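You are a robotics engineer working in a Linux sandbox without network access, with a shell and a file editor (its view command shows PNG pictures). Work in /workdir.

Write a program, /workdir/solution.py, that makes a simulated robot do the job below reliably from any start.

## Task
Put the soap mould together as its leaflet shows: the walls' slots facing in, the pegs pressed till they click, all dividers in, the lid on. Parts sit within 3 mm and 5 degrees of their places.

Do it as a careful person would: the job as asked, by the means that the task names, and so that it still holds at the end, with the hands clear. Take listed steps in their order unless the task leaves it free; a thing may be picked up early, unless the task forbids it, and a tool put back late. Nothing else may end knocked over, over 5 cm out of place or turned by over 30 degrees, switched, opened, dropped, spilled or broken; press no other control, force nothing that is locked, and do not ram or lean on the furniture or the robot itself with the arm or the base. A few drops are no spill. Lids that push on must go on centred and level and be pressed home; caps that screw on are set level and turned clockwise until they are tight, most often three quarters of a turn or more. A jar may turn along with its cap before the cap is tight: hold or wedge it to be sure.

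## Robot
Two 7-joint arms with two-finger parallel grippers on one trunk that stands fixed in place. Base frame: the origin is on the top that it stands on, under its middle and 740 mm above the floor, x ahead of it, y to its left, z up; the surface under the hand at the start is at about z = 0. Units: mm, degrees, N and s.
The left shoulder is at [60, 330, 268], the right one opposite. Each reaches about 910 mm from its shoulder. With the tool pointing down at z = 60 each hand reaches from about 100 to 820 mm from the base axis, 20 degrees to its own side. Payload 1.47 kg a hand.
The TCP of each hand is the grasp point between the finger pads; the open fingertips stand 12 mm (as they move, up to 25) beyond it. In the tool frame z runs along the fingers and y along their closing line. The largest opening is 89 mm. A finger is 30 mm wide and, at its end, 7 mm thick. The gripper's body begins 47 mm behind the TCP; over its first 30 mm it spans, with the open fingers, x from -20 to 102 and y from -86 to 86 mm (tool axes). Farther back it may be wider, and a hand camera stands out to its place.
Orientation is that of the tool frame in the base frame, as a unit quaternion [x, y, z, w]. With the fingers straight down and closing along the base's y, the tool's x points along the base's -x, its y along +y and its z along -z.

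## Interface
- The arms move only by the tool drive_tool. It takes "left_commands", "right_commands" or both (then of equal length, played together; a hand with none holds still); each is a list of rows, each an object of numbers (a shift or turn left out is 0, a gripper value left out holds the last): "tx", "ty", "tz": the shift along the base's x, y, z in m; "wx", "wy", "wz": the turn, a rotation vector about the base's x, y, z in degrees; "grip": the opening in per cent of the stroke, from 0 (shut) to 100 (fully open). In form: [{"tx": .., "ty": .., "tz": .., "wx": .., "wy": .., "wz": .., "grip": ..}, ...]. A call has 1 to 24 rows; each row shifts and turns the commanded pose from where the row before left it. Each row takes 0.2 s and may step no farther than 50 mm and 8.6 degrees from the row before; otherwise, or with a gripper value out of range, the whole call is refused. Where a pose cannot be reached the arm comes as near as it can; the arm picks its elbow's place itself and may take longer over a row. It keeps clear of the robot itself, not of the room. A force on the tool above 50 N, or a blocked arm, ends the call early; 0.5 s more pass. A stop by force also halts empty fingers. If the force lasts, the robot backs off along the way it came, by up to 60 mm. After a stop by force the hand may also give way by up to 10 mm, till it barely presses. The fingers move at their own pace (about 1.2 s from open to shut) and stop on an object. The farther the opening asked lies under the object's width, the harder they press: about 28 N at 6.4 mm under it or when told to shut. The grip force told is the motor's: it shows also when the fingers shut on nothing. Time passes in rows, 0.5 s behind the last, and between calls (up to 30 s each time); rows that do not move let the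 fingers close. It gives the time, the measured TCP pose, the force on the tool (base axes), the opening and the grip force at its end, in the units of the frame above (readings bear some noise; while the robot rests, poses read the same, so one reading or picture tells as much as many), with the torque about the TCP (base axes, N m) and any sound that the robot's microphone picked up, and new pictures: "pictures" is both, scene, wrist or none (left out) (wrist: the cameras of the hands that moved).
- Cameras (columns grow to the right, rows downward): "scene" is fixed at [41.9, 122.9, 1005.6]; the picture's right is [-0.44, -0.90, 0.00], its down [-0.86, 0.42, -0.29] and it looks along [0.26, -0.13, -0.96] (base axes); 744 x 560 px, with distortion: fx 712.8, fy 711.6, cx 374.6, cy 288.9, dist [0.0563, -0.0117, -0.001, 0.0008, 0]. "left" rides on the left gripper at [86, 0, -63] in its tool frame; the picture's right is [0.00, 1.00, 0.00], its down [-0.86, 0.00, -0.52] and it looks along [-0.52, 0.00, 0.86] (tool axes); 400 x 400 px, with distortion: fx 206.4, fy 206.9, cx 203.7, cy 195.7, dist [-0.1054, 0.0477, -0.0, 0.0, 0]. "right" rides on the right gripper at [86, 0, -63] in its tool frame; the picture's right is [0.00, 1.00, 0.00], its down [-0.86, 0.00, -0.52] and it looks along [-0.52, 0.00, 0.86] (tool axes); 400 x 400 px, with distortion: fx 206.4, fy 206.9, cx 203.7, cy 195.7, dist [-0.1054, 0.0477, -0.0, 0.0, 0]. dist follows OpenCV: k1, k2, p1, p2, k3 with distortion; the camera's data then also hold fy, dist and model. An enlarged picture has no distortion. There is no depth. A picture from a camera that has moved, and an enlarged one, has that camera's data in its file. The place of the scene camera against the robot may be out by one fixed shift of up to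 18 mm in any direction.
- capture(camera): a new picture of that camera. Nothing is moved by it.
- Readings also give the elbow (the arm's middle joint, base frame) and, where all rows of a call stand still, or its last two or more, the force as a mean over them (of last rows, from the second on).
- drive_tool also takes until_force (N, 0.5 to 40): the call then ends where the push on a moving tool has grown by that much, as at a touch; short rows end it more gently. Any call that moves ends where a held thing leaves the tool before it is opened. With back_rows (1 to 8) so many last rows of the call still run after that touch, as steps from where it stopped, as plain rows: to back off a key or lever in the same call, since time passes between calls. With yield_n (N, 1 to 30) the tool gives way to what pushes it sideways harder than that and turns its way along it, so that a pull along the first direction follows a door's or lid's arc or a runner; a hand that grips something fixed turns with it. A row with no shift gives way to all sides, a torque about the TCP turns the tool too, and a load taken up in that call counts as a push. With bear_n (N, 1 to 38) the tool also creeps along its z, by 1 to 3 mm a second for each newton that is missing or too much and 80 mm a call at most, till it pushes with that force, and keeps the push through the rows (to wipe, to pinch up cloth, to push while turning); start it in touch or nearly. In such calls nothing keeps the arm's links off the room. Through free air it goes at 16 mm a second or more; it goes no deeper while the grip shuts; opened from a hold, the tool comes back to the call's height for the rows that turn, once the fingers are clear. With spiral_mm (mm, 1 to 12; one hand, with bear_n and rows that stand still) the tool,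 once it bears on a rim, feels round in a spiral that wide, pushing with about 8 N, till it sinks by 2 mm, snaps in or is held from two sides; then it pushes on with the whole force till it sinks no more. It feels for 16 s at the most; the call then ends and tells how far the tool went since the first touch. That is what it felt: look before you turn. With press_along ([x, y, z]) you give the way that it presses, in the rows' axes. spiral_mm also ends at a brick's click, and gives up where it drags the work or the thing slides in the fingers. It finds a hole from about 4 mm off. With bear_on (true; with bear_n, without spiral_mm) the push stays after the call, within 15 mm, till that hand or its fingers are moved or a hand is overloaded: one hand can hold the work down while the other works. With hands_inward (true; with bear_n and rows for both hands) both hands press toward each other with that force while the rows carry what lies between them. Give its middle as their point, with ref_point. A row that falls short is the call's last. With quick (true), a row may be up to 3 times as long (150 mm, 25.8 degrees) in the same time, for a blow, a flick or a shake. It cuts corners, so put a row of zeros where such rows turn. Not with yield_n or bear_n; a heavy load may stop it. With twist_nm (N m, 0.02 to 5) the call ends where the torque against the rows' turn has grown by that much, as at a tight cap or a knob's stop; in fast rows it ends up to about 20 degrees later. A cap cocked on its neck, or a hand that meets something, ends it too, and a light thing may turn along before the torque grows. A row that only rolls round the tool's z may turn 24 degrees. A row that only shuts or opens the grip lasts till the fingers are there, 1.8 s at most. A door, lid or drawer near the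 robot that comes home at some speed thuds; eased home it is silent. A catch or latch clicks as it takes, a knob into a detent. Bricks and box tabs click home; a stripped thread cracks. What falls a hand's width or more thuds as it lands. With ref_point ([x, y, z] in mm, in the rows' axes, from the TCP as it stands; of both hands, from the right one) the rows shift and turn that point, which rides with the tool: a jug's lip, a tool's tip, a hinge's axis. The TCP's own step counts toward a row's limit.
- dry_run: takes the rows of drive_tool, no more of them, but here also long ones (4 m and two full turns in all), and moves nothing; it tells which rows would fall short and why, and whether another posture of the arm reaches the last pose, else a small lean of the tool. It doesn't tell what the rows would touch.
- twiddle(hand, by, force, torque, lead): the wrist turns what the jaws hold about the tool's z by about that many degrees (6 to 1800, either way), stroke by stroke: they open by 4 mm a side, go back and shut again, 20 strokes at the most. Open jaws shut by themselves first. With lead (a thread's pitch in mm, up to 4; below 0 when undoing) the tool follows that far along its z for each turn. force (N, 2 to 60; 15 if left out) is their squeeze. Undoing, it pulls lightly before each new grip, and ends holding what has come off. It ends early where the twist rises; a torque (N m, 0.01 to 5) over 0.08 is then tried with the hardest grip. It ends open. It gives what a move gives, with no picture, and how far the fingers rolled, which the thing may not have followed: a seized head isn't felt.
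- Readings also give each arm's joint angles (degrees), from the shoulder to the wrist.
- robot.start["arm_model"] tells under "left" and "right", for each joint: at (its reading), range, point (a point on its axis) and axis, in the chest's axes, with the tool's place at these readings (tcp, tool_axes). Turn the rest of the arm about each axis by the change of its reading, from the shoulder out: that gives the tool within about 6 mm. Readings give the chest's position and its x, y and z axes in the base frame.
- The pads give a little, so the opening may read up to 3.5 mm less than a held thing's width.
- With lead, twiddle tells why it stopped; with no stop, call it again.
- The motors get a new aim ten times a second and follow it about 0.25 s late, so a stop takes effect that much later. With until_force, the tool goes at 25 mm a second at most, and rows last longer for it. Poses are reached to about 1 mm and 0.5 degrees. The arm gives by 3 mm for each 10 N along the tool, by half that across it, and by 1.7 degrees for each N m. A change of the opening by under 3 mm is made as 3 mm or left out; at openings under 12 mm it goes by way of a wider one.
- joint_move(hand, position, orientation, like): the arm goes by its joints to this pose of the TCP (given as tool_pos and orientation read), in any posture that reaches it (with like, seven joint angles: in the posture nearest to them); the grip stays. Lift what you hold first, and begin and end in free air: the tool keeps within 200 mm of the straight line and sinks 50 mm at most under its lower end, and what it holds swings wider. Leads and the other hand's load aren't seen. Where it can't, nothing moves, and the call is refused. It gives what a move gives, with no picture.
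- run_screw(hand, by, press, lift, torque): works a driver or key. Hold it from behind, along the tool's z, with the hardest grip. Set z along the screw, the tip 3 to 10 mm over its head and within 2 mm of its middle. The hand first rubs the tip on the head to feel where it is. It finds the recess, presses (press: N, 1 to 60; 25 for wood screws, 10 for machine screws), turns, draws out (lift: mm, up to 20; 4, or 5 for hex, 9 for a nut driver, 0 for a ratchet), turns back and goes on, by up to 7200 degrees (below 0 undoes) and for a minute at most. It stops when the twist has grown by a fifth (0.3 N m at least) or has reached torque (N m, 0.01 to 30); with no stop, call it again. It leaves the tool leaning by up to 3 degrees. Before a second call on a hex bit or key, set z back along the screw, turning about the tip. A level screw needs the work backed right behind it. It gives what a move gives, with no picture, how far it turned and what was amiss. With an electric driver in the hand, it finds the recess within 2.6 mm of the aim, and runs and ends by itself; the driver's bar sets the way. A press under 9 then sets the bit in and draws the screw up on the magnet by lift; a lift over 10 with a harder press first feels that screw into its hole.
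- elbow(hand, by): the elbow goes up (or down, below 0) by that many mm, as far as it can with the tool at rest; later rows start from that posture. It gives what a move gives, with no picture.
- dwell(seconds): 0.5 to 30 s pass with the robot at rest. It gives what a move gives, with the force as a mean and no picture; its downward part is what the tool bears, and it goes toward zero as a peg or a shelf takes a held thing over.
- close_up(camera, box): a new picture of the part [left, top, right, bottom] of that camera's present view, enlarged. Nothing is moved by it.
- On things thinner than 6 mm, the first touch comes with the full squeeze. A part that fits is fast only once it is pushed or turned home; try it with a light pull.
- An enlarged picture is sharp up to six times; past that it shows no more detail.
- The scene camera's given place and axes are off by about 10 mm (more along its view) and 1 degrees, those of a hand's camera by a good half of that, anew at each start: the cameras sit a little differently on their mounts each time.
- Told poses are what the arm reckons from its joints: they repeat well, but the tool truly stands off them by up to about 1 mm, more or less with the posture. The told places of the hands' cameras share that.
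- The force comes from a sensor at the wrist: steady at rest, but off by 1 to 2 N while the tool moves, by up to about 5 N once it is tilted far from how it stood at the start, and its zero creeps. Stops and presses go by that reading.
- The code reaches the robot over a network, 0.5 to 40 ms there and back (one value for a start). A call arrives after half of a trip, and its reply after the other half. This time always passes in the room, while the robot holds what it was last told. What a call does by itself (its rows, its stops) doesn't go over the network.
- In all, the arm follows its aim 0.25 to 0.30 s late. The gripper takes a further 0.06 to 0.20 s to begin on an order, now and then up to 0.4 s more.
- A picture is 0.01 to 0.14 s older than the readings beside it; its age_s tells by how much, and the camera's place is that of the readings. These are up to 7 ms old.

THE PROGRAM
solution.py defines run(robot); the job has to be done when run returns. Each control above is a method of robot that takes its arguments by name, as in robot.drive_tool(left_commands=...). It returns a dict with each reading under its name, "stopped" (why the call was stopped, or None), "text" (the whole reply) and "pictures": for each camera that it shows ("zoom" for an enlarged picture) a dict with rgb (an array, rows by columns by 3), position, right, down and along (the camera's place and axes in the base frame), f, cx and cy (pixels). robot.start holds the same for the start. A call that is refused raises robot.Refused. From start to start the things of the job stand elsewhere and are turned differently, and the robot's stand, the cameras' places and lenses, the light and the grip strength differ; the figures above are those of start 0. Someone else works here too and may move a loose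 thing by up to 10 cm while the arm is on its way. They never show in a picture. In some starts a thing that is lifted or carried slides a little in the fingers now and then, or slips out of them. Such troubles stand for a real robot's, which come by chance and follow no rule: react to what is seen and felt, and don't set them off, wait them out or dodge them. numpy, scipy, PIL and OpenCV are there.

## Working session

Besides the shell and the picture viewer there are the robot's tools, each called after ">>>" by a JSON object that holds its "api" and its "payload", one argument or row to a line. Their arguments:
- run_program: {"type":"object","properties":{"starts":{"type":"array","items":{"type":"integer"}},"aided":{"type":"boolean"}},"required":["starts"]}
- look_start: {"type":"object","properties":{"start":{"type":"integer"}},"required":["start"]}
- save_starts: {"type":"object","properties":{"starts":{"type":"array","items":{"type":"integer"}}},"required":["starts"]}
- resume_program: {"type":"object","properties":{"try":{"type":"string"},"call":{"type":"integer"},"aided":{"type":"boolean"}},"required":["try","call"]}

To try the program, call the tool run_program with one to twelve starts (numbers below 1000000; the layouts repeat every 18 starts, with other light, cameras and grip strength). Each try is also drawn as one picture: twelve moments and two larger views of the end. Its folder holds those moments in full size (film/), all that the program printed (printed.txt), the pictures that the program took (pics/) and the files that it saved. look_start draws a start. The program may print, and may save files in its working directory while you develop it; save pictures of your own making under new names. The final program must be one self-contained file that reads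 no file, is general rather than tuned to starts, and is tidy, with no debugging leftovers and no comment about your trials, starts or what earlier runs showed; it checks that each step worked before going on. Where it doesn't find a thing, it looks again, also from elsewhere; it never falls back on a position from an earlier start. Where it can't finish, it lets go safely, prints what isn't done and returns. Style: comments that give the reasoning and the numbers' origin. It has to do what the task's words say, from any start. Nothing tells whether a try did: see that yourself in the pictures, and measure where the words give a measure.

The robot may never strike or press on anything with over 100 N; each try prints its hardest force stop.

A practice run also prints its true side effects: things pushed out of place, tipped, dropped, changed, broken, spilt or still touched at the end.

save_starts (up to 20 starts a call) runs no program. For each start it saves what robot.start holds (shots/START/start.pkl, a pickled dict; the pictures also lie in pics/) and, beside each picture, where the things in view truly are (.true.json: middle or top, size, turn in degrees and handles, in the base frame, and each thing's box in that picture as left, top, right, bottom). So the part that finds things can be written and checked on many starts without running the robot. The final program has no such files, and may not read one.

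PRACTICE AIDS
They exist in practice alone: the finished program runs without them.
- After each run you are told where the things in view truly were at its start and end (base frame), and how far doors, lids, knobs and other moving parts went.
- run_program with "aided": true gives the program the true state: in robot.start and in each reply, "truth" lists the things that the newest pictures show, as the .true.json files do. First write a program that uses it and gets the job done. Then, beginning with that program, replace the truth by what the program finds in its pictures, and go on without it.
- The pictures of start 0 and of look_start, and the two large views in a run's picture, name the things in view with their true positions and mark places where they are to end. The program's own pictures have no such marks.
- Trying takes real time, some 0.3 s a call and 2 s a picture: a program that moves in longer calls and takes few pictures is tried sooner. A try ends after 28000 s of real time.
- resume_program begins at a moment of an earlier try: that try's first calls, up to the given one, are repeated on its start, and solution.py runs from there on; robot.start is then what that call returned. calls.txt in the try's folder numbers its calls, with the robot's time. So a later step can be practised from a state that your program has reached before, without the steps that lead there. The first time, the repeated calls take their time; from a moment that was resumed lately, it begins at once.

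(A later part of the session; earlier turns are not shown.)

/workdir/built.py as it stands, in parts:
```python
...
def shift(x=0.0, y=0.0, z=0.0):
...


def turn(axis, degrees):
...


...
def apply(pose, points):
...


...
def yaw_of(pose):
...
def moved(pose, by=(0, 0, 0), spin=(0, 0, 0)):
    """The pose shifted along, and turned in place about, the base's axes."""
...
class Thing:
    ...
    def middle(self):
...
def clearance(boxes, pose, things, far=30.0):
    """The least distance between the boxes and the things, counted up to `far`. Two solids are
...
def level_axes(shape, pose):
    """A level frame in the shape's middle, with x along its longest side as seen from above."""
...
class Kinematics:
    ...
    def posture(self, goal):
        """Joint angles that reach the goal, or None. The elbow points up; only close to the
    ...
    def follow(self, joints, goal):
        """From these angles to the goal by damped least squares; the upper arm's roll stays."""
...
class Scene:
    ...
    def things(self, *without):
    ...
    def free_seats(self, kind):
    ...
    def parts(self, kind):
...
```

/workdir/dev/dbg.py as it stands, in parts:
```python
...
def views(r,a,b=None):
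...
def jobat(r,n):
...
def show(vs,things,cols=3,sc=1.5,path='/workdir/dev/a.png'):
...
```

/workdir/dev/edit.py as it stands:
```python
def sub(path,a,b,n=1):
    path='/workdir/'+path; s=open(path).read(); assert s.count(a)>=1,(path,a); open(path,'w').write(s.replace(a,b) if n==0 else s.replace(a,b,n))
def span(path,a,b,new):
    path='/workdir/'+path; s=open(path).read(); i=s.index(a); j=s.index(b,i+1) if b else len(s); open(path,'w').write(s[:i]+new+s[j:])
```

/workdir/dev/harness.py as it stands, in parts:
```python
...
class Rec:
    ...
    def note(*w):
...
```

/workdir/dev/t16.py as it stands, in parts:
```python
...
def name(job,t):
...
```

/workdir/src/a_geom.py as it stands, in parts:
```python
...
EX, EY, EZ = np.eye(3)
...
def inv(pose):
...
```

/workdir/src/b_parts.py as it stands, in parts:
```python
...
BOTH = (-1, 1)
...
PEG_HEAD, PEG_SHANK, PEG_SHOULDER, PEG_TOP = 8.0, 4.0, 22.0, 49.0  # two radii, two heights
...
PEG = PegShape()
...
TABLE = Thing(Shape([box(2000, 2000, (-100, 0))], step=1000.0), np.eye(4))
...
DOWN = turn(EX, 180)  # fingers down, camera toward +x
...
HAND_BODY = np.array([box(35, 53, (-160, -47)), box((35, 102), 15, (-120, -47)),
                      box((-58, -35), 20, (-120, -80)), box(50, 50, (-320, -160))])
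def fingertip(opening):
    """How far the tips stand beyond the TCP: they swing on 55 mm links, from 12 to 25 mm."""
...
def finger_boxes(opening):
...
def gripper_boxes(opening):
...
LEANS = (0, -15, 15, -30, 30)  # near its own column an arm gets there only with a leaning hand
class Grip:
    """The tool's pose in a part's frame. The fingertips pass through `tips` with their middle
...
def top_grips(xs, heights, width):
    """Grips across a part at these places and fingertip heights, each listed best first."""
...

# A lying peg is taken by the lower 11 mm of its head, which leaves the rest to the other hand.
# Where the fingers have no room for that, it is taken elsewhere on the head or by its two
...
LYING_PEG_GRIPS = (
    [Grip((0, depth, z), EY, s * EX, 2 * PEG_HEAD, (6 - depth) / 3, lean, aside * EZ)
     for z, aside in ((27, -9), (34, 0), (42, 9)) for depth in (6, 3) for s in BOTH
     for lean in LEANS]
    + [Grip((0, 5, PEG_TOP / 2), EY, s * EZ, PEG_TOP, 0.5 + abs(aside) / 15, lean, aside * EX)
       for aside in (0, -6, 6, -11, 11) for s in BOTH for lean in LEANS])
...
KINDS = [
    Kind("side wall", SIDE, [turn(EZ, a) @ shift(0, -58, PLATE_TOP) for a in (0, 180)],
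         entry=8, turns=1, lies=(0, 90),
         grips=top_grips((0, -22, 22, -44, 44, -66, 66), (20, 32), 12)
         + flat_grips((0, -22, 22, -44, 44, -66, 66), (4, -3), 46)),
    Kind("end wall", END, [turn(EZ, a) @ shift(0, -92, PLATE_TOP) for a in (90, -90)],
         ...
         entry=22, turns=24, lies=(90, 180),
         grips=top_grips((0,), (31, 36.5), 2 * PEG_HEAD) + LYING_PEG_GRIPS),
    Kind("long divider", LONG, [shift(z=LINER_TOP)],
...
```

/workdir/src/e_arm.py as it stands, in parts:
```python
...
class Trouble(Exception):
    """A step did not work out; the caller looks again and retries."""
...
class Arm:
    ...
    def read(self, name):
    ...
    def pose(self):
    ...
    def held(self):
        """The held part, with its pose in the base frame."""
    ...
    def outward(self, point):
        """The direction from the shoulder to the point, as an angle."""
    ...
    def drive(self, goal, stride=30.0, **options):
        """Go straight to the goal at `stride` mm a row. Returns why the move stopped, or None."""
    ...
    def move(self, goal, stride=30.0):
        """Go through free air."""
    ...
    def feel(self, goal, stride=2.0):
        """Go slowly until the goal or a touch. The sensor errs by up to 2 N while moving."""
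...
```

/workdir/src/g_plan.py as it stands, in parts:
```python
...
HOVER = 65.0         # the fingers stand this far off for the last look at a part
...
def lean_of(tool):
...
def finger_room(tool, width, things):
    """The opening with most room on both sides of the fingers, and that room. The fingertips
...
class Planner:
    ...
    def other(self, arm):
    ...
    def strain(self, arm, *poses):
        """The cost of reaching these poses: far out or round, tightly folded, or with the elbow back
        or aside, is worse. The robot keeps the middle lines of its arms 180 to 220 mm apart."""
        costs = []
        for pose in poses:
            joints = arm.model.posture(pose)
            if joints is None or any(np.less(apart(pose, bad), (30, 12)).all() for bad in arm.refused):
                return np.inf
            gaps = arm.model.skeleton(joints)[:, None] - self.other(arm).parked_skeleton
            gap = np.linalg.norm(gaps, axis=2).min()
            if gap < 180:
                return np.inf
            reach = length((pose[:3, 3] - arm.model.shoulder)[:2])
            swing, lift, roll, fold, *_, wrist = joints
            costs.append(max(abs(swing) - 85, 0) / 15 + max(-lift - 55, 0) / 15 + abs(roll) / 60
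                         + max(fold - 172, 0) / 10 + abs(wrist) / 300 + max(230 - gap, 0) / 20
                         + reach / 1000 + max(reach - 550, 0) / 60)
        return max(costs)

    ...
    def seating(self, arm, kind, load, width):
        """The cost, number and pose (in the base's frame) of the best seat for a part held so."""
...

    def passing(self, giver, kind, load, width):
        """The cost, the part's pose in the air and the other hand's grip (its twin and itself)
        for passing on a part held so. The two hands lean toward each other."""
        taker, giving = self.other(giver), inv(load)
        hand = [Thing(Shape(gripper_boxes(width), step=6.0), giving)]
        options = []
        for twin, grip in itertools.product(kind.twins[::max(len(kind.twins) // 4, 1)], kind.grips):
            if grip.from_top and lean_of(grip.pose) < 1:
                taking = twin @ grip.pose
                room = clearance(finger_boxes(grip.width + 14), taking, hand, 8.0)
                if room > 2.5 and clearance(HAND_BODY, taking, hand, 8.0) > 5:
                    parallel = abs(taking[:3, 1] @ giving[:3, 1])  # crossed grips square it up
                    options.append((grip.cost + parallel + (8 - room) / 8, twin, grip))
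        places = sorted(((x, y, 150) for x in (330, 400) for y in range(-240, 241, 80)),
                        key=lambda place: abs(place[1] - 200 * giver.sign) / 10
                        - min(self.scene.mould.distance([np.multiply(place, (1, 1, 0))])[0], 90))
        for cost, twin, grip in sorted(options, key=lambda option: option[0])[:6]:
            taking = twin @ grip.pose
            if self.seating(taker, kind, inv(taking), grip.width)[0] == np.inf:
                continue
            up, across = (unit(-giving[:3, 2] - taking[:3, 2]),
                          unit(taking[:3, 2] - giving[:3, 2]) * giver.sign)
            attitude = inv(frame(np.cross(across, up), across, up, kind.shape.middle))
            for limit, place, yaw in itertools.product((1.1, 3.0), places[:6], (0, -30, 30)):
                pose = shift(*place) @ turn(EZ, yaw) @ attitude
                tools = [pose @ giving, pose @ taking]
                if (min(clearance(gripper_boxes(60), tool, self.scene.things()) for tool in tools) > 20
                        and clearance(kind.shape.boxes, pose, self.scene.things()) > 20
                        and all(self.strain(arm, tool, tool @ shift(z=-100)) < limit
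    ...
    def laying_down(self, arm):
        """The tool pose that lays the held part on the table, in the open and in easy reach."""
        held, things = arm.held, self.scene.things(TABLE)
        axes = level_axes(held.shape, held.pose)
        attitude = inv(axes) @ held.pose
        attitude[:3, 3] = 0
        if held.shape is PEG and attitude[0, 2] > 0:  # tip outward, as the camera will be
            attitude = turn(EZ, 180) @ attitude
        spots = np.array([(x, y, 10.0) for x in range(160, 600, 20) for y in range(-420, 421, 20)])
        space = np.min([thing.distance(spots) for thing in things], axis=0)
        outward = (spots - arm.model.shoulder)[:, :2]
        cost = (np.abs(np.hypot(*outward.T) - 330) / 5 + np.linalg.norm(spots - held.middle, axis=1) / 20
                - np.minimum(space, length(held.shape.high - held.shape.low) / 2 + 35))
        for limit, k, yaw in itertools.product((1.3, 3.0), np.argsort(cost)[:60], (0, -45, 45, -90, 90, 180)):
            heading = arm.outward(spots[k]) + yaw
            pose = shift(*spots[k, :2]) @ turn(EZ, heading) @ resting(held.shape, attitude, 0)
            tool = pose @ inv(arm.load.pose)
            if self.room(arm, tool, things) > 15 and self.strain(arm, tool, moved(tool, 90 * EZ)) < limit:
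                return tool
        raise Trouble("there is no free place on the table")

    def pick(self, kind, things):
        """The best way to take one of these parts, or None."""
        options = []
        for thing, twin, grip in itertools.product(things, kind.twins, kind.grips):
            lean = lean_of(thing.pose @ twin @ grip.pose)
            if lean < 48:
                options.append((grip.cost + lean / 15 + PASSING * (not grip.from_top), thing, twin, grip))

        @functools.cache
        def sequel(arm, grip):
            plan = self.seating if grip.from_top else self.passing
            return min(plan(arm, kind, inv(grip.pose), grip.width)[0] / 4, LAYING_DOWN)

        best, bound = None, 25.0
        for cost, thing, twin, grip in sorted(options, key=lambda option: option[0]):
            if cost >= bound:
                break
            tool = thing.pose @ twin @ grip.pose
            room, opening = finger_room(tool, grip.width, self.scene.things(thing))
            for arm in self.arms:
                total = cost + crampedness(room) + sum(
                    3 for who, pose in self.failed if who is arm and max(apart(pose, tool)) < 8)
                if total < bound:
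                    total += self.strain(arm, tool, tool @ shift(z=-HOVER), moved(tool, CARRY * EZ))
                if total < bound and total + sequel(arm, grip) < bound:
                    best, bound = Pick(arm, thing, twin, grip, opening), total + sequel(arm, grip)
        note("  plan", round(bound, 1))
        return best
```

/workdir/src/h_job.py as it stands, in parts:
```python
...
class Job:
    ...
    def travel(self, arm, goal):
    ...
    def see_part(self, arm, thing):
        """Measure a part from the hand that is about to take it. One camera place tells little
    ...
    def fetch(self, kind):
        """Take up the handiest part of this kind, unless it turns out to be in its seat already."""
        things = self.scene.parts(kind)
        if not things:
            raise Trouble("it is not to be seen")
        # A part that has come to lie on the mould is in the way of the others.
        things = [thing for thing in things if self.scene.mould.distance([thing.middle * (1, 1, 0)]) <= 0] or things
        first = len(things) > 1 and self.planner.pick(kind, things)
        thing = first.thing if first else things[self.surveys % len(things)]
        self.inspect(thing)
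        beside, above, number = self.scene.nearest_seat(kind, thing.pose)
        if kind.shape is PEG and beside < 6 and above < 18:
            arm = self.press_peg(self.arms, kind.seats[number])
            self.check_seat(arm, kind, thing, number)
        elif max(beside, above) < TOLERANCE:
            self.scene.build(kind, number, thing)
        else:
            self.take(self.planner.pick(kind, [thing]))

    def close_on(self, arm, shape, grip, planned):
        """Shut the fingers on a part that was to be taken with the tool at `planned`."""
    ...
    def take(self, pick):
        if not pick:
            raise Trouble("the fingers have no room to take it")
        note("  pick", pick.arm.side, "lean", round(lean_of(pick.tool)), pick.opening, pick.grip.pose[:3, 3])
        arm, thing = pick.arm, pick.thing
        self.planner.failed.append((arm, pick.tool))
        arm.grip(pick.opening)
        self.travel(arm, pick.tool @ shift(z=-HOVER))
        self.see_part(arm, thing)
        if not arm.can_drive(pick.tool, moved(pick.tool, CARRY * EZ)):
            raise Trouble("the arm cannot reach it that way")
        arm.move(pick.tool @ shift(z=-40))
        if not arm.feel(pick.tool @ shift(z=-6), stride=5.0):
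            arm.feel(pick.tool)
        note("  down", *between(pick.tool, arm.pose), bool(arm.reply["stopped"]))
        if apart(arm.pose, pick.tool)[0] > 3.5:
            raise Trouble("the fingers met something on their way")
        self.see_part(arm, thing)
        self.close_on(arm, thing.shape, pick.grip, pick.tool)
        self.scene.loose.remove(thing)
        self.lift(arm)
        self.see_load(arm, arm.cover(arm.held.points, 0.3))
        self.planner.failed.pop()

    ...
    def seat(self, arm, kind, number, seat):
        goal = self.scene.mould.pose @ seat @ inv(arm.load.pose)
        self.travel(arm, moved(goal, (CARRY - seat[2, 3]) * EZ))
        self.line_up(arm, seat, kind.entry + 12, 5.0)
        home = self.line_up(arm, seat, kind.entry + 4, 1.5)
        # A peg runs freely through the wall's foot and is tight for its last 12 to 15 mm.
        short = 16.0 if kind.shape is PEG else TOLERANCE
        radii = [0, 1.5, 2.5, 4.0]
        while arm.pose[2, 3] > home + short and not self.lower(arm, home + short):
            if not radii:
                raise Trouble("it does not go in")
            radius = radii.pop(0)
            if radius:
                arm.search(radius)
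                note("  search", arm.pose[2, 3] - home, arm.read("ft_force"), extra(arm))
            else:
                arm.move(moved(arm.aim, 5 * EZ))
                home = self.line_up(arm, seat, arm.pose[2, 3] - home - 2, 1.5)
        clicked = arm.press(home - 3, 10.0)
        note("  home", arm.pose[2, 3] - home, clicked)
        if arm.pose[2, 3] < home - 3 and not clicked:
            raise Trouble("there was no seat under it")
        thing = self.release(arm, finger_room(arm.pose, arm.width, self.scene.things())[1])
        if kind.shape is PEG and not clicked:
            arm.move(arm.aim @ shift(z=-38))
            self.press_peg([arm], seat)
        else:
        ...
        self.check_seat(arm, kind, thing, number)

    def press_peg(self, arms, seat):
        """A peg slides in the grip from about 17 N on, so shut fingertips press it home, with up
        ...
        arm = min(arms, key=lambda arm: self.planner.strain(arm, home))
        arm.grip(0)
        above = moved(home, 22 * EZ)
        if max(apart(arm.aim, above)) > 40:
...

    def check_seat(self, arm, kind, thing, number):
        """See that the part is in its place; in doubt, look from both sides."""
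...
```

```bash
cd /workdir; awk 'NR%4==1' /tmp/mon.txt | tr '\n' '|'; echo; cat > dev/lg <<'EOF'
#!/bin/bash
# lg RUN [n]: short log
grep -v "plan\|  load\|hover\|  down\|  grip\|  mould\|  pass\| in \[\|step\|lower\|  home" /workdir/runs/$1/log.txt | cut -c1-${3:-150} | tail -n ${2:-40}
EOF
chmod +x dev/lg; dev/lg 016_start8 22; echo; dev/lg 016_start10 32; echo; dev/lg 016_start14 6
```

```text
09:04:05 397 0 0.00|09:08:05 1085 6 2.20|09:12:05 1329 6 1.71|09:16:06 1108 6 1.22|09:20:06 1117 6 0.79|09:24:06 1064 6 1.29|09:28:06 905 6 0.87|09:32:07 761 6 0.21|09:36:07 634 6 0.15|
#442 406s   check 0.87 44 0.87 1.07
#442 406s peg
#447 414s   inspect 0.83 [ 376.41 -254.18    8.51] [-0.57 -0.66 -2.58] 90.3
#447 414s   pick right lean 0 58.0 [-20.91  -9.22  24.5 ]
#461 438s   laid [ 380.47 -319.91    7.79] [ 0.47  0.19 -1.25] [-0.29 -0.01  0.02]
#463 440s peg
#467 446s   inspect 0.84 [ 380.75 -322.65    8.79] [ 0.28 -2.75  1.  ] 90.4
#467 446s   pick right lean 1 30.0 [  0.   -18.99  51.  ]
#481 475s   laid [ 380.23 -320.13    7.31] [ 0.23 -0.02 -0.96] [ 0.    0.   -0.25]
#483 477s peg
#487 482s   inspect 0.85 [ 380.2  -317.26    8.43] [-0.03  2.87  1.12] 90.3
#487 482s   pick right lean 1 30.0 [  0.   -18.99  51.  ]
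#500 509s   laid [ 380.39 -319.91    6.89] [ 0.39  0.17 -1.29] [-0.    0.   -0.18]
#502 511s peg
#506 516s   inspect 0.85 [ 380.58 -318.89    8.53] [0.2  1.02 1.64] 90.2
#506 516s   pick right lean 1 30.0 [  0.   -18.99  51.  ]
#519 544s   laid [ 380.35 -319.85    7.11] [ 0.35  0.13 -1.12] [ 0.   -0.    0.04]
#521 546s peg
#525 550s   inspect 0.84 [ 380.2  -319.5     8.67] [-0.15  0.35  1.56] 90.0
#525 550s   pick right lean 1 30.0 [  0.   -18.99  51.  ]
#538 579s   laid [ 380.26 -319.85    7.26] [ 0.3   0.15 -0.78] [-0.    0.12  0.02]
#541 583s DONE 7

#267 250s   pick right lean 15 25.0 [  0.   -21.99  18.  ]
#330 310s   press True [-0.5   0.22 -0.46] [-0.03 -0.11 -0.09]
#335 311s   check 0.89 44 1.09 0.81
#335 311s peg
#340 343s   inspect 0.87 [ 309.01 -258.32    8.82] [ 0.6   0.01 -0.6 ] 89.8
#340 343s   pick right lean 15 22.0 [  0.   -21.99  18.  ]
#401 400s   check 0.89 47 0.85 1.32
#401 400s peg
#405 424s   inspect 0.83 [ 198.79 -203.05    8.77] [ 0.9   0.49 -0.25] 89.9
#405 424s   pick left lean 0 25.0 [  0.   -18.99  18.  ]
#437 466s TROUBLE the right arm cannot get there: it found no way there; nothing moved
#447 476s find mould 0.71 [288.77 148.6   11.86] -28.98
#450 487s   laid [ 380.57 -420.65   24.05] [ 0.56 -0.62 -0.47] [-0.05 -0.01  0.02]
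#496 514s survey 33 33 leaflet0.49(616,155,131) rack0.57(349,462,9) board0.72(374,-130,19) lid0.78(486,-224,27) long0.78(337,463,25) short0.84(378,458
#517 538s hunt [(0.8, array([ 358.17, -252.74,   12.58]), 98), (0.79, array([ 381.05, -421.1 ,   25.13]), 0)]
#517 538s peg
#521 554s   inspect 0.91 [ 381.14 -421.3    25.77] [ 0.09 -0.21  0.63] 0.3
#521 554s   pick right lean 0 30.0 [ 0.    0.   55.99]
#538 573s TROUBLE the right arm cannot get there: it found no way there; nothing moved
#547 581s find mould 0.71 [288.81 148.8   11.85] -28.97
#550 591s   laid [ 380.13 -420.22   23.09] [ 0.27 -0.17 -1.47] [-0.1   0.24 -0.14]
#587 613s survey 24 19 leaflet0.55(623,153,132) rack0.57(349,462,9) board0.69(374,-130,18) lid0.73(486,-224,26) long0.82(337,463,24) short0.74(378,458
#606 644s hunt [(0.73, array([ 357.53, -253.31,   11.95]), 98), (0.82, array([ 380.44, -420.67,   25.37]), 1)]
#606 644s peg
#610 667s   inspect 0.87 [ 380.78 -420.48   25.07] [ 0.34  0.18 -0.3 ] 1.6
#610 667s   pick right lean 2 30.0 [ 0.    0.   55.99]
#624 695s   laid [ 380.19 -420.32   23.93] [ 0.24 -0.31 -0.66] [-0.01  0.1  -0.16]
#626 697s peg
#630 712s   inspect 0.84 [ 379.33 -420.01   24.7 ] [-0.86  0.31  0.78] 1.4
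#630 712s   pick right lean 1 30.0 [ 0.    0.   55.99]
#643 736s   laid [ 379.82 -420.53   24.51] [-0.27 -0.52 -0.09] [-0.02 -0.15  0.34]
#646 742s DONE 6

#549 683s TROUBLE the fingers have no room to take it
#582 701s survey 24 27 leaflet0.56(580,48,133) rack0.56(319,321,10) board0.59(326,-231,17) side0.79(158,311,6) lid0.70(465,-313,26) end0.66(282,-201,3
#582 701s side wall
#591 739s   inspect 0.76 [159.3  310.61   5.67] [ 0.83 -0.61 -0.69] 89.7
#591 739s TROUBLE the fingers have no room to take it
#592 743s DONE 1
```

```bash
cd /workdir && sort -k2 -n /tmp/mon.txt | tail -1; grep "pick" runs/016_start8/log.txt | cut -c1-70 | head -8; cat > dev/t18.py <<'EOF'
from t16 import *
job=jobat('016_start14',591); P=job.planner; kind=KINDS[0]; thing=job.scene.parts(kind)[0]
print(thing.pose,[t.pose[:2,3] for t in job.scene.stands])
for grip in kind.grips:
    tool=thing.pose@grip.pose
    if lean_of(tool)<48:
        st=[P.strain(a,tool,tool@shift(z=-HOVER),moved(tool,CARRY*EZ)) for a in job.arms]
        if min(st)<np.inf:
            print(tool[:3,3],tool[:3,2],tool[:3,0],np.round(st,1),sorted((round(finger_room(tool,grip.width,[t])[0],1),name(job,t)) for t in job.scene.things(thing))[:2])
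vs=views('016_start14',583,591)
show(vs,job.scene.things(TABLE),cols=4,sc=0.8)
EOF
cd dev; python t18.py
```

```text
09:07:05 1895 6 4.02
#70 96s   pick left lean 0 26.0 [ 0.    0.   44.92]
#121 125s   pick left lean 0 26.0 [ 0.    0.   44.92]
#167 155s   pick left lean 1 26.0 [ 0.    0.   44.92]
#210 186s   pick right lean 0 26.0 [ 0.    0.   44.92]
#259 229s   pick right lean 3 30.0 [ 0.    0.   55.99]
#313 272s   pick right lean 0 30.0 [  0.   -18.99  18.  ]
#382 348s   pick right lean 15 25.0 [  0.   -21.99  18.  ]
#447 414s   pick right lean 0 58.0 [-20.91  -9.22  24.5 ]
[[  0.02   0.    -1.   182.3 ]
 [ -1.    -0.    -0.02 310.96]
 [ -0.     1.     0.     5.57]
 [  0.     0.     0.     1.  ]] [array([485.49,  47.8 ]), array([318.62, 321.11]), array([ 326.08, -230.77])]
[159.7  289.45  23.21] [-0.01  0.5  -0.86] [ 0.01 -0.86 -0.5 ] [2.6 inf] [(-2.6, 'rack'), (-0.0, 'posts')]
[160.   267.47  16.15] [-0.01  0.5  -0.86] [-0.01  0.86  0.5 ] [1.3 inf] [(-7.0, 'table'), (-1.4, 'rack')]
[160.   267.47  16.15] [-0.01  0.5  -0.86] [ 0.01 -0.86 -0.5 ] [0.8 inf] [(-7.0, 'table'), (-1.4, 'rack')]
[160.04 267.45  23.15] [-0.01  0.5  -0.86] [-0.01  0.86  0.5 ] [1.3 inf] [(-0.6, 'rack'), (0.0, 'table')]
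[160.04 267.45  23.15] [-0.01  0.5  -0.86] [ 0.01 -0.86 -0.5 ] [0.8 inf] [(-0.6, 'rack'), (0.0, 'table')]
[158.36 375.7   16.41] [ 0.   -0.5  -0.87] [-0.02  0.87 -0.5 ] [2.8 inf] [(-6.7, 'table'), (-1.7, 'rack')]
[158.39 375.68  23.41] [ 0.   -0.5  -0.87] [-0.02  0.87 -0.5 ] [2.8 inf] [(-0.4, 'rack'), (0.3, 'table')]
[160.34 245.47  16.1 ] [-0.01  0.5  -0.86] [-0.01  0.86  0.5 ] [0.9 3.2] [(-7.0, 'table'), (-1.5, 'rack')]
[160.34 245.47  16.1 ] [-0.01  0.5  -0.86] [ 0.01 -0.86 -0.5 ] [0.4 3.5] [(-7.0, 'table'), (-1.5, 'rack')]
[160.37 245.46  23.1 ] [-0.01  0.5  -0.86] [-0.01  0.86  0.5 ] [0.9 3.2] [(-0.7, 'rack'), (-0.0, 'table')]
[160.37 245.46  23.1 ] [-0.01  0.5  -0.86] [ 0.01 -0.86 -0.5 ] [0.4 3.5] [(-0.7, 'rack'), (-0.0, 'table')]
[158.03 397.69  16.46] [ 0.   -0.5  -0.87] [-0.02  0.87 -0.5 ] [0.8 inf] [(-6.6, 'table'), (-1.6, 'rack')]
[158.03 397.69  16.46] [ 0.   -0.5  -0.87] [ 0.02 -0.87  0.5 ] [1.3 inf] [(-6.6, 'table'), (-1.6, 'rack')]
[158.06 397.68  23.46] [ 0.   -0.5  -0.87] [-0.02  0.87 -0.5 ] [0.8 inf] [(-0.5, 'rack'), (0.4, 'table')]
[158.06 397.68  23.46] [ 0.   -0.5  -0.87] [ 0.02 -0.87  0.5 ] [1.3 inf] [(-0.5, 'rack'), (0.4, 'table')]
[160.67 223.47  16.05] [-0.01  0.5  -0.86] [-0.01  0.86  0.5 ] [0.7 1.9] [(-7.1, 'table'), (-1.6, 'rack')]
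[160.63 227.96  21.03] [-0.01  0.26 -0.97] [ 0.01 -0.97 -0.26] [2.6 inf] [(-0.8, 'rack'), (-0.3, 'table')]
[160.67 223.47  16.05] [-0.01  0.5  -0.86] [ 0.01 -0.86 -0.5 ] [0.2 2.2] [(-14.9, 'mould'), (-7.1, 'table')]
[160.7  223.46  23.05] [-0.01  0.5  -0.86] [-0.01  0.86  0.5 ] [0.7 1.9] [(-0.8, 'rack'), (-0.1, 'table')]
[160.66 227.94  28.03] [-0.01  0.26 -0.97] [ 0.01 -0.97 -0.26] [2.6 inf] [(-1.5, 'rack'), (6.7, 'table')]
[160.7  223.46  23.05] [-0.01  0.5  -0.86] [ 0.01 -0.86 -0.5 ] [0.2 2.2] [(-14.9, 'mould'), (-0.8, 'rack')]
```

View /workdir/dev/a.png

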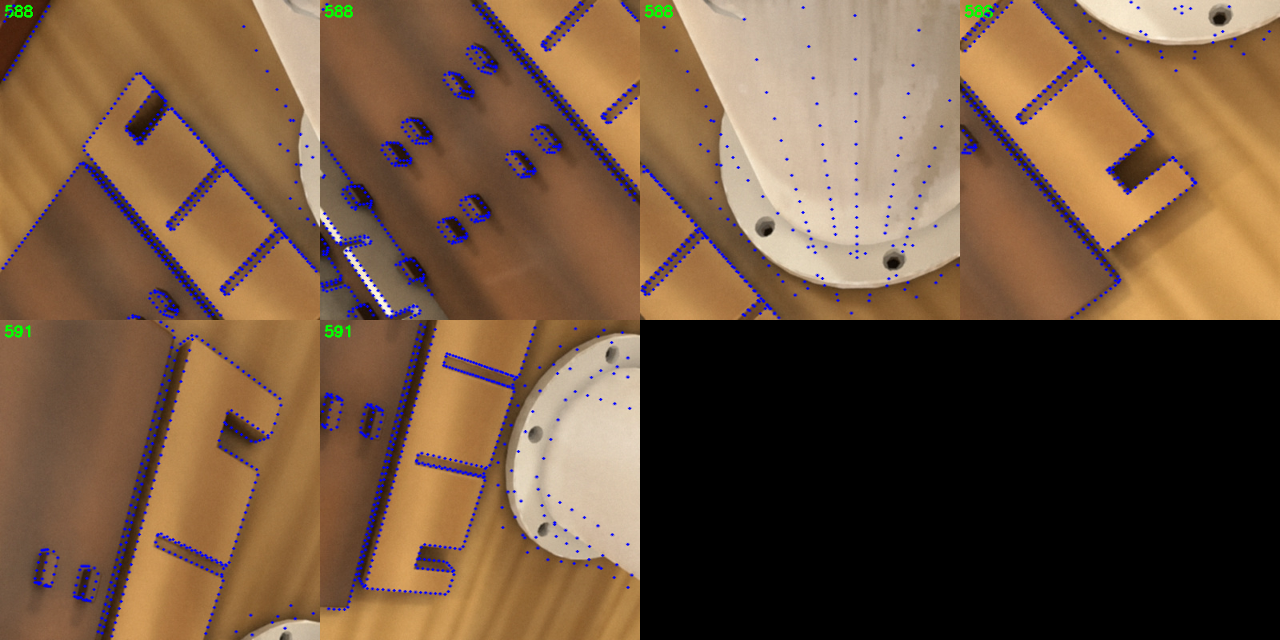

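```bash
cd /workdir && grep -B1 "  press\|home.*True" runs/016_start8/log.txt | cut -c1-110; python dev/rp.py 016_start8 left 375 377 j;python dev/rp.py 016_start8 left 433 435 j; python dev/rp.py 016_start10 right 432 437 j;  python dev/rp.py 016_start10 left 436 437 j; cat > dev/t19.py <<'EOF'
from t16 import *
job=jobat('016_start8',442); P=job.planner; kind=KINDS[2]
seat=job.scene.mould.pose@kind.seats[job.scene.free_seats(kind)[0]]; print(seat[:3,3],yaw_of(seat))
L,R=job.arms
print(L.model.low,L.model.high)
for z in (60,80,100,150):
  for reach in (150,160,170,180,190,200):
    row=[]
    for roll in (0,30,45,60,75,90):
        goal=shift(60+reach,330,z)@DOWN
        j=L.model.follow(np.array([0,-30.,roll,130,0,80,0]),goal)
        row.append(None if j is None else (round(j[1]),round(j[3])))
    print(z,reach,row)
EOF
cd dev; python t19.py
```

```text
#303 265s     step [385.6  81.   76.9] [-1.4 -0.7 15.7] ['heard: snap']
#304 265s   press True [-0.57  0.41 -0.46] [-0.09  0.14  0.06]
--
#368 324s     step [409.3 129.   77.5] [ 0.   0.3 11.7] ['heard: snap']
#369 324s   press True [ 0.1   0.86 -0.06] [-0.22  0.05 -0.12]
--
#435 403s     step [175.3 177.9  65.7] [-1.1 -0.2 14.2] []
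#436 404s   home -1.39 True
#375 joint_move [('hand', 'left')] 342.8 [155.8, -165.0, 177.2] F [0.2, 0.9, -1.4] o 0.0 [50.6, -0.3, 25.5, 132.7, 25.2, 31.0, 36.2] []
#433 d [] 401.2 [175.2, 178.2, 66.4] F [1.1, -1.1, 8.1] o 16.0 [81.0, -57.4, -47.0, 180.9, -47.6, 56.0, -122.7] ['heard: snap']
#434 d [] 402.0 [175.2, 178.1, 65.9] F [0.6, -0.7, 10.0] o 16.0 [81.0, -57.3, -47.2, 181.0, -47.7, 55.8, -122.8] []
#435 d [] 402.8 [175.3, 177.9, 65.7] F [-1.1, -0.2, 14.2] o 16.0 [81.7, -57.5, -48.1, 180.8, -48.5, 56.1, -122.2] []
#432 joint_move [('hand', 'right')] 463.2 [272.6, 30.9, 174.9] F [-0.2, 0.2, -0.4] o 15.9 [37.5, -6.6, 10.5, 135.9, 33.7, 54.1, 39.3] []
#434 joint_move [('hand', 'right')] 465.1 [233.0, 103.6, 164.1] F [0.0, 0.1, -0.1] o 15.9 [55.4, 4.2, 7.3, 123.8, 16.8, 53.6, -17.1] []
#436 joint_move [('hand', 'right')] 466.4 [207.5, 142.2, 156.7] F [0.2, 0.2, -0.3] o 15.9 [66.9, 9.6, 3.0, 117.6, 8.6, 53.5, -45.6] []
#436 joint_move [('hand', 'right')] 466.4 [380.2, 600.2, 330.1] F [0.2, 0.1, 0.1] o 29.7 [-38.5, -11.8, -1.5, 112.7, -0.3, 79.0, -39.9] []
[197.1  224.56   4.4 ] -24.563954859373897
[-170.  -113.  -170.    -2.5 -170.   -92.  -169. ] [170.  115.  170.  180.5 170.  175.  169. ]
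60 150 [(-72, 192), (-73, 190), (-77, 189), (-86, 187), (-105, 185), (135, 184)]
60 160 [(-63, 189), (-65, 188), (-70, 187), (-80, 185), (-102, 183), (138, 182)]
60 170 [(-56, 188), (-59, 186), (-63, 185), (-74, 183), (-98, 181), (141, 180)]
60 180 [(-50, 186), (-53, 185), (-58, 183), (-69, 181), (-94, 179), (146, 178)]
60 190 [(-45, 184), (-48, 182), (-53, 181), (-64, 179), (-91, 177), (152, 176)]
60 200 [(-41, 182), (-43, 181), (-48, 179), (-59, 177), (-87, 175), (159, 175)]
80 150 [(-76, 189), (-78, 188), (-84, 186), (-98, 184), (-133, 181), None]
80 160 [(-68, 187), (-72, 186), (-77, 185), (-91, 182), (-132, 179), None]
80 170 [(-62, 186), (-65, 184), (-71, 183), (-86, 181), (-130, 177), None]
80 180 [(-56, 184), (-60, 183), (-66, 181), (-80, 179), (-130, 175), None]
80 190 [(-51, 182), (-55, 181), (-61, 179), (-75, 177), None, None]
80 200 [(-47, 180), (-50, 179), (-56, 178), (-70, 176), None, None]
100 150 [(-78, 186), (-82, 185), (-90, 183), (-111, 180), None, None]
100 160 [(-71, 185), (-76, 183), (-84, 182), (-105, 179), None, None]
100 170 [(-66, 183), (-70, 182), (-78, 180), (-99, 177), None, None]
100 180 [(-60, 182), (-65, 180), (-73, 179), (-93, 176), None, None]
100 190 [(-56, 180), (-60, 179), (-68, 177), (-87, 175), None, None]
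100 200 [(-51, 178), (-55, 177), (-63, 176), (-82, 173), None, None]
150 150 [(-78, 178), (-86, 176), (-108, 172), None, None, None]
150 160 [(-74, 177), (-82, 175), (-100, 172), None, None, None]
150 170 [(-70, 176), (-77, 174), (-93, 172), None, None, None]
150 180 [(-65, 175), (-73, 173), (-87, 171), None, None, None]
150 190 [(-62, 174), (-68, 172), (-82, 170), None, None, None]
150 200 [(-58, 172), (-64, 171), (-77, 169), None, None, None]
```

```bash
cd /workdir && python - <<'EOF'
import sys; sys.path.insert(0,'/workdir/dev')
from edit import *
# --- peg grips
sub('src/b_parts.py','''# A lying peg is taken by the lower''','''# A hand that leans over the end wall has the peg near its fingers' edge, to stay off that wall.
STANDING_PEG_GRIPS = [
    Grip((0, 0, z), -EZ, s * EY, 2 * PEG_HEAD, (z - 31) / 6, lean, -s * np.sign(lean) * 7 * EX)
    for z in (31, 36.5, 39) for s in BOTH for lean in LEANS[:3]]
# A lying peg is taken by the lower''')
sub('src/b_parts.py','grips=top_grips((0,), (31, 36.5), 2 * PEG_HEAD) + LYING_PEG_GRIPS),','grips=STANDING_PEG_GRIPS + LYING_PEG_GRIPS),')
span('src/g_plan.py','''        for twin, grip in itertools.product(kind.twins[::max(len(kind.twins) // 4, 1)], kind.grips):
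            if grip.from_top and''','''        places = sorted(''','''        for grip in kind.grips:
            if not grip.from_top or lean_of(grip.pose) > (16 if kind.shape is PEG else 1):
                continue
            cost = grip.cost + self.seating(taker, kind, inv(grip.pose), grip.width)[0]
            for twin in kind.twins[::max(len(kind.twins) // 4, 1)]:
                taking = twin @ grip.pose
                room = clearance(finger_boxes(grip.width + 14), taking, hand, 8.0)
                if cost < np.inf and room > 2.5 and clearance(HAND_BODY, taking, hand, 8.0) > 5:
                    parallel = abs(taking[:3, 1] @ giving[:3, 1])  # crossed grips square it up
                    options.append((cost + parallel + (8 - room) / 8, twin, grip))
''')
sub('src/g_plan.py','''            if self.seating(taker, kind, inv(taking), grip.width)[0] == np.inf:
                continue
''','')
sub('src/g_plan.py','if gap < 180:','if gap < 195:')
sub('src/g_plan.py','''    def passing(self, giver''','''    def pressing(self, seat, near):
        """The arm and the tool pose whose shut fingertips rest on a peg that is home. They keep a
        little away from the end wall. The `near` arm is preferred."""
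        end = turn(EZ, 0 if seat[0, 3] > 0 else 180)
        top, options = self.scene.mould.pose @ shift(*seat[:3, 3]) @ end @ shift(3, 0, PEG_TOP), []
        for arm, lean, yaw in itertools.product(self.arms, (0, 12), (0, 180)):
            tool = top @ turn(EY, -lean) @ turn(EZ, yaw) @ DOWN @ shift(z=-fingertip(0))
            cost = self.strain(arm, tool, moved(tool, HOVER * EZ)) + lean / 15 + yaw / 90
            options.append((cost + (arm is not near), arm, tool))
        return min(options, key=lambda option: option[0])[1:]

    def passing(self, giver''')
sub('src/g_plan.py','''        outward = (spots - arm.model.shoulder)[:, :2]
        cost = (np.abs(np.hypot(*outward.T) - 330) / 5 + np.linalg.norm(spots - held.middle, axis=1) / 20
''','''        own, others = (np.hypot(*(spots - who.model.shoulder).T[:2]) for who in (arm, self.other(arm)))
        cost = (np.abs(own - 330) / 5 + np.maximum(others - 580, 0) / 6
                + np.linalg.norm(spots - held.middle, axis=1) / 20
''')
sub('src/g_plan.py','in the open and in easy reach."""','in the open and in both arms\' reach."""')
open('/workdir/src/g_plan.py','a').write('''
    def sliding(self, kind, thing):
        """For a part that the fingers cannot get at: the arm, the tool pose and the shift that
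        draw it to where they can. It trails the fingertips, so these go ahead of its middle."""
        things, axes = self.scene.things(thing, TABLE), level_axes(thing.shape, thing.pose)
        half = np.abs(apply(inv(axes), thing.points)).max(0)
        for distance, angle in itertools.product((40, 80, 140), range(0, 360, 90)):
            way, here = (axes @ turn(EZ, angle))[:3, 0], thing.pose
            if any(clearance(thing.shape.boxes, moved(here, step * way + 2 * EZ), things, 2.0) < -1
                   for step in range(10, distance + 1, 10)):
                continue
            thing.pose = moved(here, distance * way)
            pick, thing.pose = self.pick(kind, [thing], 8.0), here
            options = []
            for arm, lead, lean, yaw in itertools.product(
                    self.arms if pick else [], (0, 0.35, 0.7), (0, 20, 35), (0, 90, -90)):
                tips = axes[:3, 3] + lead * half[angle // 90 % 2] * way + half[2] * EZ
                tool = (shift(*tips) @ turn(EZ, arm.outward(tips)) @ turn(EY, lean) @ turn(EZ, yaw)
                        @ DOWN @ shift(z=-fingertip(0)))
                tools = [moved(tool, share * distance * way + 6 * EZ) for share in (0, 0.5, 1)]
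                if min(clearance(gripper_boxes(0), pose, things) for pose in tools) > 4:
                    cost = self.strain(arm, *tools, moved(tool, HOVER * EZ))
                    options.append((cost + lean / 15, arm, tool, distance * way))
            if any(option[0] < np.inf for option in options):
                return min(options, key=lambda option: option[0])[1:]
        raise Trouble("the fingers have no room to take it")
''')
sub('src/g_plan.py','''    def pick(self, kind, things):
        """The best way to take one of these parts, or None."""''','''    def pick(self, kind, things, bound=25.0):
        """The best way to take one of these parts, or None if each costs more than `bound`."""''')
sub('src/g_plan.py','best, bound = None, 25.0','best = None')
sub('src/h_job.py','''            arm = self.press_peg(self.arms, kind.seats[number])
            self.check_seat(arm, kind, thing, number)''','''            self.check_seat(self.press_peg(kind.seats[number]), kind, thing, number)''')
sub('src/h_job.py','''        else:
            self.take(self.planner.pick(kind, [thing]))
''','''        elif pick := self.planner.pick(kind, [thing]):
            self.take(pick)
        else:
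            self.slide(thing, *self.planner.sliding(kind, thing))

    def slide(self, thing, arm, tool, by):
        """Draw a part along under shut fingertips. 1.5 mm past the touch they bear with 7 N or so."""
        note("  slide", arm.side, tool[:3, 3], tool[:3, 2], by)
        arm.grip(0)
        self.travel(arm, moved(tool, HOVER * EZ))
        self.see_part(arm, thing)
        arm.move(moved(tool, 20 * EZ))
        arm.feel(moved(tool, -8 * EZ))
        arm.drive(moved(arm.aim, -1.5 * EZ))
        note("  bear", arm.pose[:3, 3], arm.read("ft_force"))
        arm.drive(moved(arm.aim, by), stride=6.0, until_force=15.0)
        note("  slid", arm.pose[:3, 3], arm.read("ft_force"), extra(arm))
        arm.move(moved(arm.aim, HOVER * EZ))
        thing.pose = moved(thing.pose, by)
''')
sub('src/h_job.py','''        if not pick:
            raise Trouble("the fingers have no room to take it")
''','')
sub('src/h_job.py','            self.press_peg([arm], seat)','            arm = self.press_peg(seat, arm)')
span('src/h_job.py','    def press_peg(self, arms, seat):','        arm.grip(0)\n        above','''    def press_peg(self, seat, near=None):
        """A peg slides in the grip from about 17 N on, so shut fingertips press it home, with up
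        to 43 N (the robot stops at 50). Returns the arm that did it."""
        arm, home = self.planner.pressing(seat, near)
''')
EOF
cat > dev/t20.py <<'EOF'
from t16 import *
job=jobat('016_start14',591); P=job.planner; kind=KINDS[0]; thing=job.scene.parts(kind)[0]
t=time.time(); a,tool,by=P.sliding(kind,thing); print(a.side,tool,by,time.time()-t, a.model.posture(tool))
thing.pose=moved(thing.pose,by); t=time.time(); p=P.pick(kind,[thing]); print(p.arm.side,p.tool,time.time()-t)
for r,n in (('016_start8',447),('016_start8',467),('016_start10',405),('016_start10',521)):
    job=jobat(r,n); P=job.planner; kind=KINDS[2]
    t=time.time(); p=P.pick(kind,job.scene.parts(kind)); print(r,p.arm.side,p.tool[:3,3],p.grip.pose[:3,3],p.grip.from_top,time.time()-t)
    arm,g=p.arm,p.grip
    if not g.from_top:
        c,pose,tw,g=P.passing(arm,kind,inv(g.pose),g.width); arm=P.other(arm); print(' pass',c,g and (g.pose[:3,3],lean_of(g.pose)))
    if g:
        c,num,seat=P.seating(arm,kind,inv(g.pose),g.width); tool=job.scene.mould.pose@seat@g.pose
        print(' seat',c,tool[:3,3],tool[:3,0],tool[:3,2],arm.model.posture(tool),finger_room(tool,16,job.scene.things()))
        a,tool=P.pressing(seat,arm); print(' press',a.side,tool[:3,3],tool[:3,0],tool[:3,2],a.model.posture(tool))
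EOF
cd dev; python t20.py; grep -n "TROUBLE" -B3 ../runs/016_start14/log.txt | head -5
```

```text
left [[  0.81  -0.51  -0.3  167.05]
 [ -0.47  -0.86   0.17 267.21]
 [ -0.34   0.    -0.94  34.83]
 [  0.     0.     0.     1.  ]] [  1.21 -79.99   0.  ] 2.260258197784424 [ 30.34 -31.16   0.   180.01  -0.01  51.16  -0.01]
left [[  0.02  -1.    -0.   161.61]
 [ -1.    -0.02   0.   164.58]
 [ -0.     0.    -1.    24.71]
 [  0.     0.     0.     1.  ]] 0.8908567428588867
016_start8 right [ 378.58 -267.51   26.94] [-20.91  -9.22  24.5 ] False 24.61523723602295
 pass inf None
016_start8 right [ 387.11 -322.33   27.83] [  0.   -18.99  18.  ] False 34.19991135597229
 pass 12.410980404487404 (array([ 0.29,  0.  , 64.95]), 14.999999999999972)
 seat 9.607895797978339 [196.83 224.68  69.35] [ 0.88 -0.4  -0.26] [-0.24  0.11 -0.97] [ 34.64 -33.05   0.   173.59   3.2   54.26   7.89] (0.9999999999999574, 22.0)
 press left [198.95 223.71  77.13] [ 0.89 -0.41 -0.21] [-0.19  0.09 -0.98] [ 34.98 -38.28   0.   175.06   2.63  55.04   8.7 ]
016_start10 right [ 198.85 -202.81   29.24] [  0.   -20.47  24.77] False 127.6105432510376
 pass 9.778707014283516 (array([ 0.29,  0.  , 64.95]), 14.999999999999972)
 seat 5.99004321257233 [174.96 181.35  69.35] [-0.85  0.47  0.26] [-0.23  0.13 -0.97] [  47.53  -29.18    0.    171.31    6.     52.26 -165.64] (1.0000000000000568, 22.0)
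 press left [177.   180.22  77.13] [-0.86  0.47  0.21] [-0.18  0.1  -0.98] [  48.1   -33.94    0.    172.78    4.93   52.61 -164.18]
016_start10 right [ 381.54 -421.25   58.22] [ 0.29  0.   56.95] True 7.8350749015808105
 seat 6.328591873078183 [175.17 181.61  61.35] [-0.85  0.47  0.26] [-0.23  0.13 -0.97] [ 73.13  22.61   0.   118.19  23.98  38.49 -96.71] (1.0, 22.0)
 press right [177.22 180.48  77.13] [-0.86  0.47  0.21] [-0.18  0.1  -0.98] [ 73.57  20.62   0.   117.81  18.24  40.36 -91.31]
6-#59 62s   plan 14.2
7-#68 100s   inspect 0.56 [161.49 311.73   9.1 ] [-3.22  1.4  -2.81] 92.5
8-#68 100s   plan 25.0
9:#68 100s TROUBLE the fingers have no room to take it
--
```

```bash
cd /workdir/dev && cat > t21.py <<'EOF'
from t16 import *
job=jobat('016_start8',467); P=job.planner; kind=KINDS[2]; num=job.scene.free_seats(kind)[0]
for g in STANDING_PEG_GRIPS:
  for tw in kind.twins[::12]:
    tool=job.scene.mould.pose@kind.seats[num]@tw@g.pose
    print(g.pose[:3,3],tool[:3,0],tool[:3,2],sorted((round(finger_room(tool,16,[t])[0],1),name(job,t)) for t in job.scene.things())[:2],[round(P.strain(a,tool),1) for a in job.arms])
EOF
python t21.py | awk 'NR<=6 || NR>24'
```

```text
[ 0.    0.   55.99] [ 0.91 -0.42  0.  ] [ 0.  0. -1.] [(1.0, 'mould'), (7.0, 'board')] [inf, inf]
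[ 0.    0.   55.99] [-0.91  0.42  0.  ] [ 0.  0. -1.] [(1.0, 'mould'), (7.0, 'board')] [inf, inf]
[-0.29  0.   56.95] [ 0.88 -0.4  -0.26] [-0.24  0.11 -0.97] [(1.0, 'mould'), (7.0, 'board')] [np.float64(0.4), np.float64(1.7)]
[-0.29  0.   56.95] [-0.88  0.4  -0.26] [ 0.24 -0.11 -0.97] [(-7.4, 'posts'), (-3.4, 'mould')] [inf, inf]
[ 0.29  0.   56.95] [ 0.88 -0.4   0.26] [ 0.24 -0.11 -0.97] [(-7.4, 'posts'), (-3.4, 'mould')] [inf, inf]
[ 0.29  0.   56.95] [-0.88  0.4   0.26] [-0.24  0.11 -0.97] [(1.0, 'mould'), (7.0, 'board')] [np.float64(1.7), np.float64(1.8)]
[ 0.    0.   63.99] [ 0.91 -0.42  0.  ] [ 0.  0. -1.] [(1.0, 'mould'), (7.0, 'board')] [inf, inf]
[ 0.    0.   63.99] [-0.91  0.42  0.  ] [ 0.  0. -1.] [(1.0, 'mould'), (7.0, 'board')] [inf, inf]
[-0.29  0.   64.95] [ 0.88 -0.4  -0.26] [-0.24  0.11 -0.97] [(1.0, 'mould'), (7.0, 'board')] [np.float64(0.4), np.float64(1.8)]
[-0.29  0.   64.95] [-0.88  0.4  -0.26] [ 0.24 -0.11 -0.97] [(-5.3, 'posts'), (-3.4, 'mould')] [inf, inf]
[ 0.29  0.   64.95] [ 0.88 -0.4   0.26] [ 0.24 -0.11 -0.97] [(-5.3, 'posts'), (-3.4, 'mould')] [inf, inf]
[ 0.29  0.   64.95] [-0.88  0.4   0.26] [-0.24  0.11 -0.97] [(1.0, 'mould'), (7.0, 'board')] [np.float64(1.7), np.float64(1.9)]
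[ 0.    0.   63.99] [-0.91  0.42  0.  ] [ 0.  0. -1.] [(1.0, 'mould'), (7.0, 'board')] [inf, inf]
[ 0.    0.   63.99] [ 0.91 -0.42  0.  ] [ 0.  0. -1.] [(1.0, 'mould'), (7.0, 'board')] [inf, inf]
[ 0.29  0.   64.95] [-0.88  0.4  -0.26] [ 0.24 -0.11 -0.97] [(-5.3, 'posts'), (-3.4, 'mould')] [inf, inf]
[ 0.29  0.   64.95] [ 0.88 -0.4  -0.26] [-0.24  0.11 -0.97] [(1.0, 'mould'), (7.0, 'board')] [np.float64(0.4), np.float64(1.8)]
[-0.29  0.   64.95] [-0.88  0.4   0.26] [-0.24  0.11 -0.97] [(1.0, 'mould'), (7.0, 'board')] [np.float64(1.7), np.float64(1.9)]
[-0.29  0.   64.95] [ 0.88 -0.4   0.26] [ 0.24 -0.11 -0.97] [(-5.3, 'posts'), (-3.4, 'mould')] [inf, inf]
```

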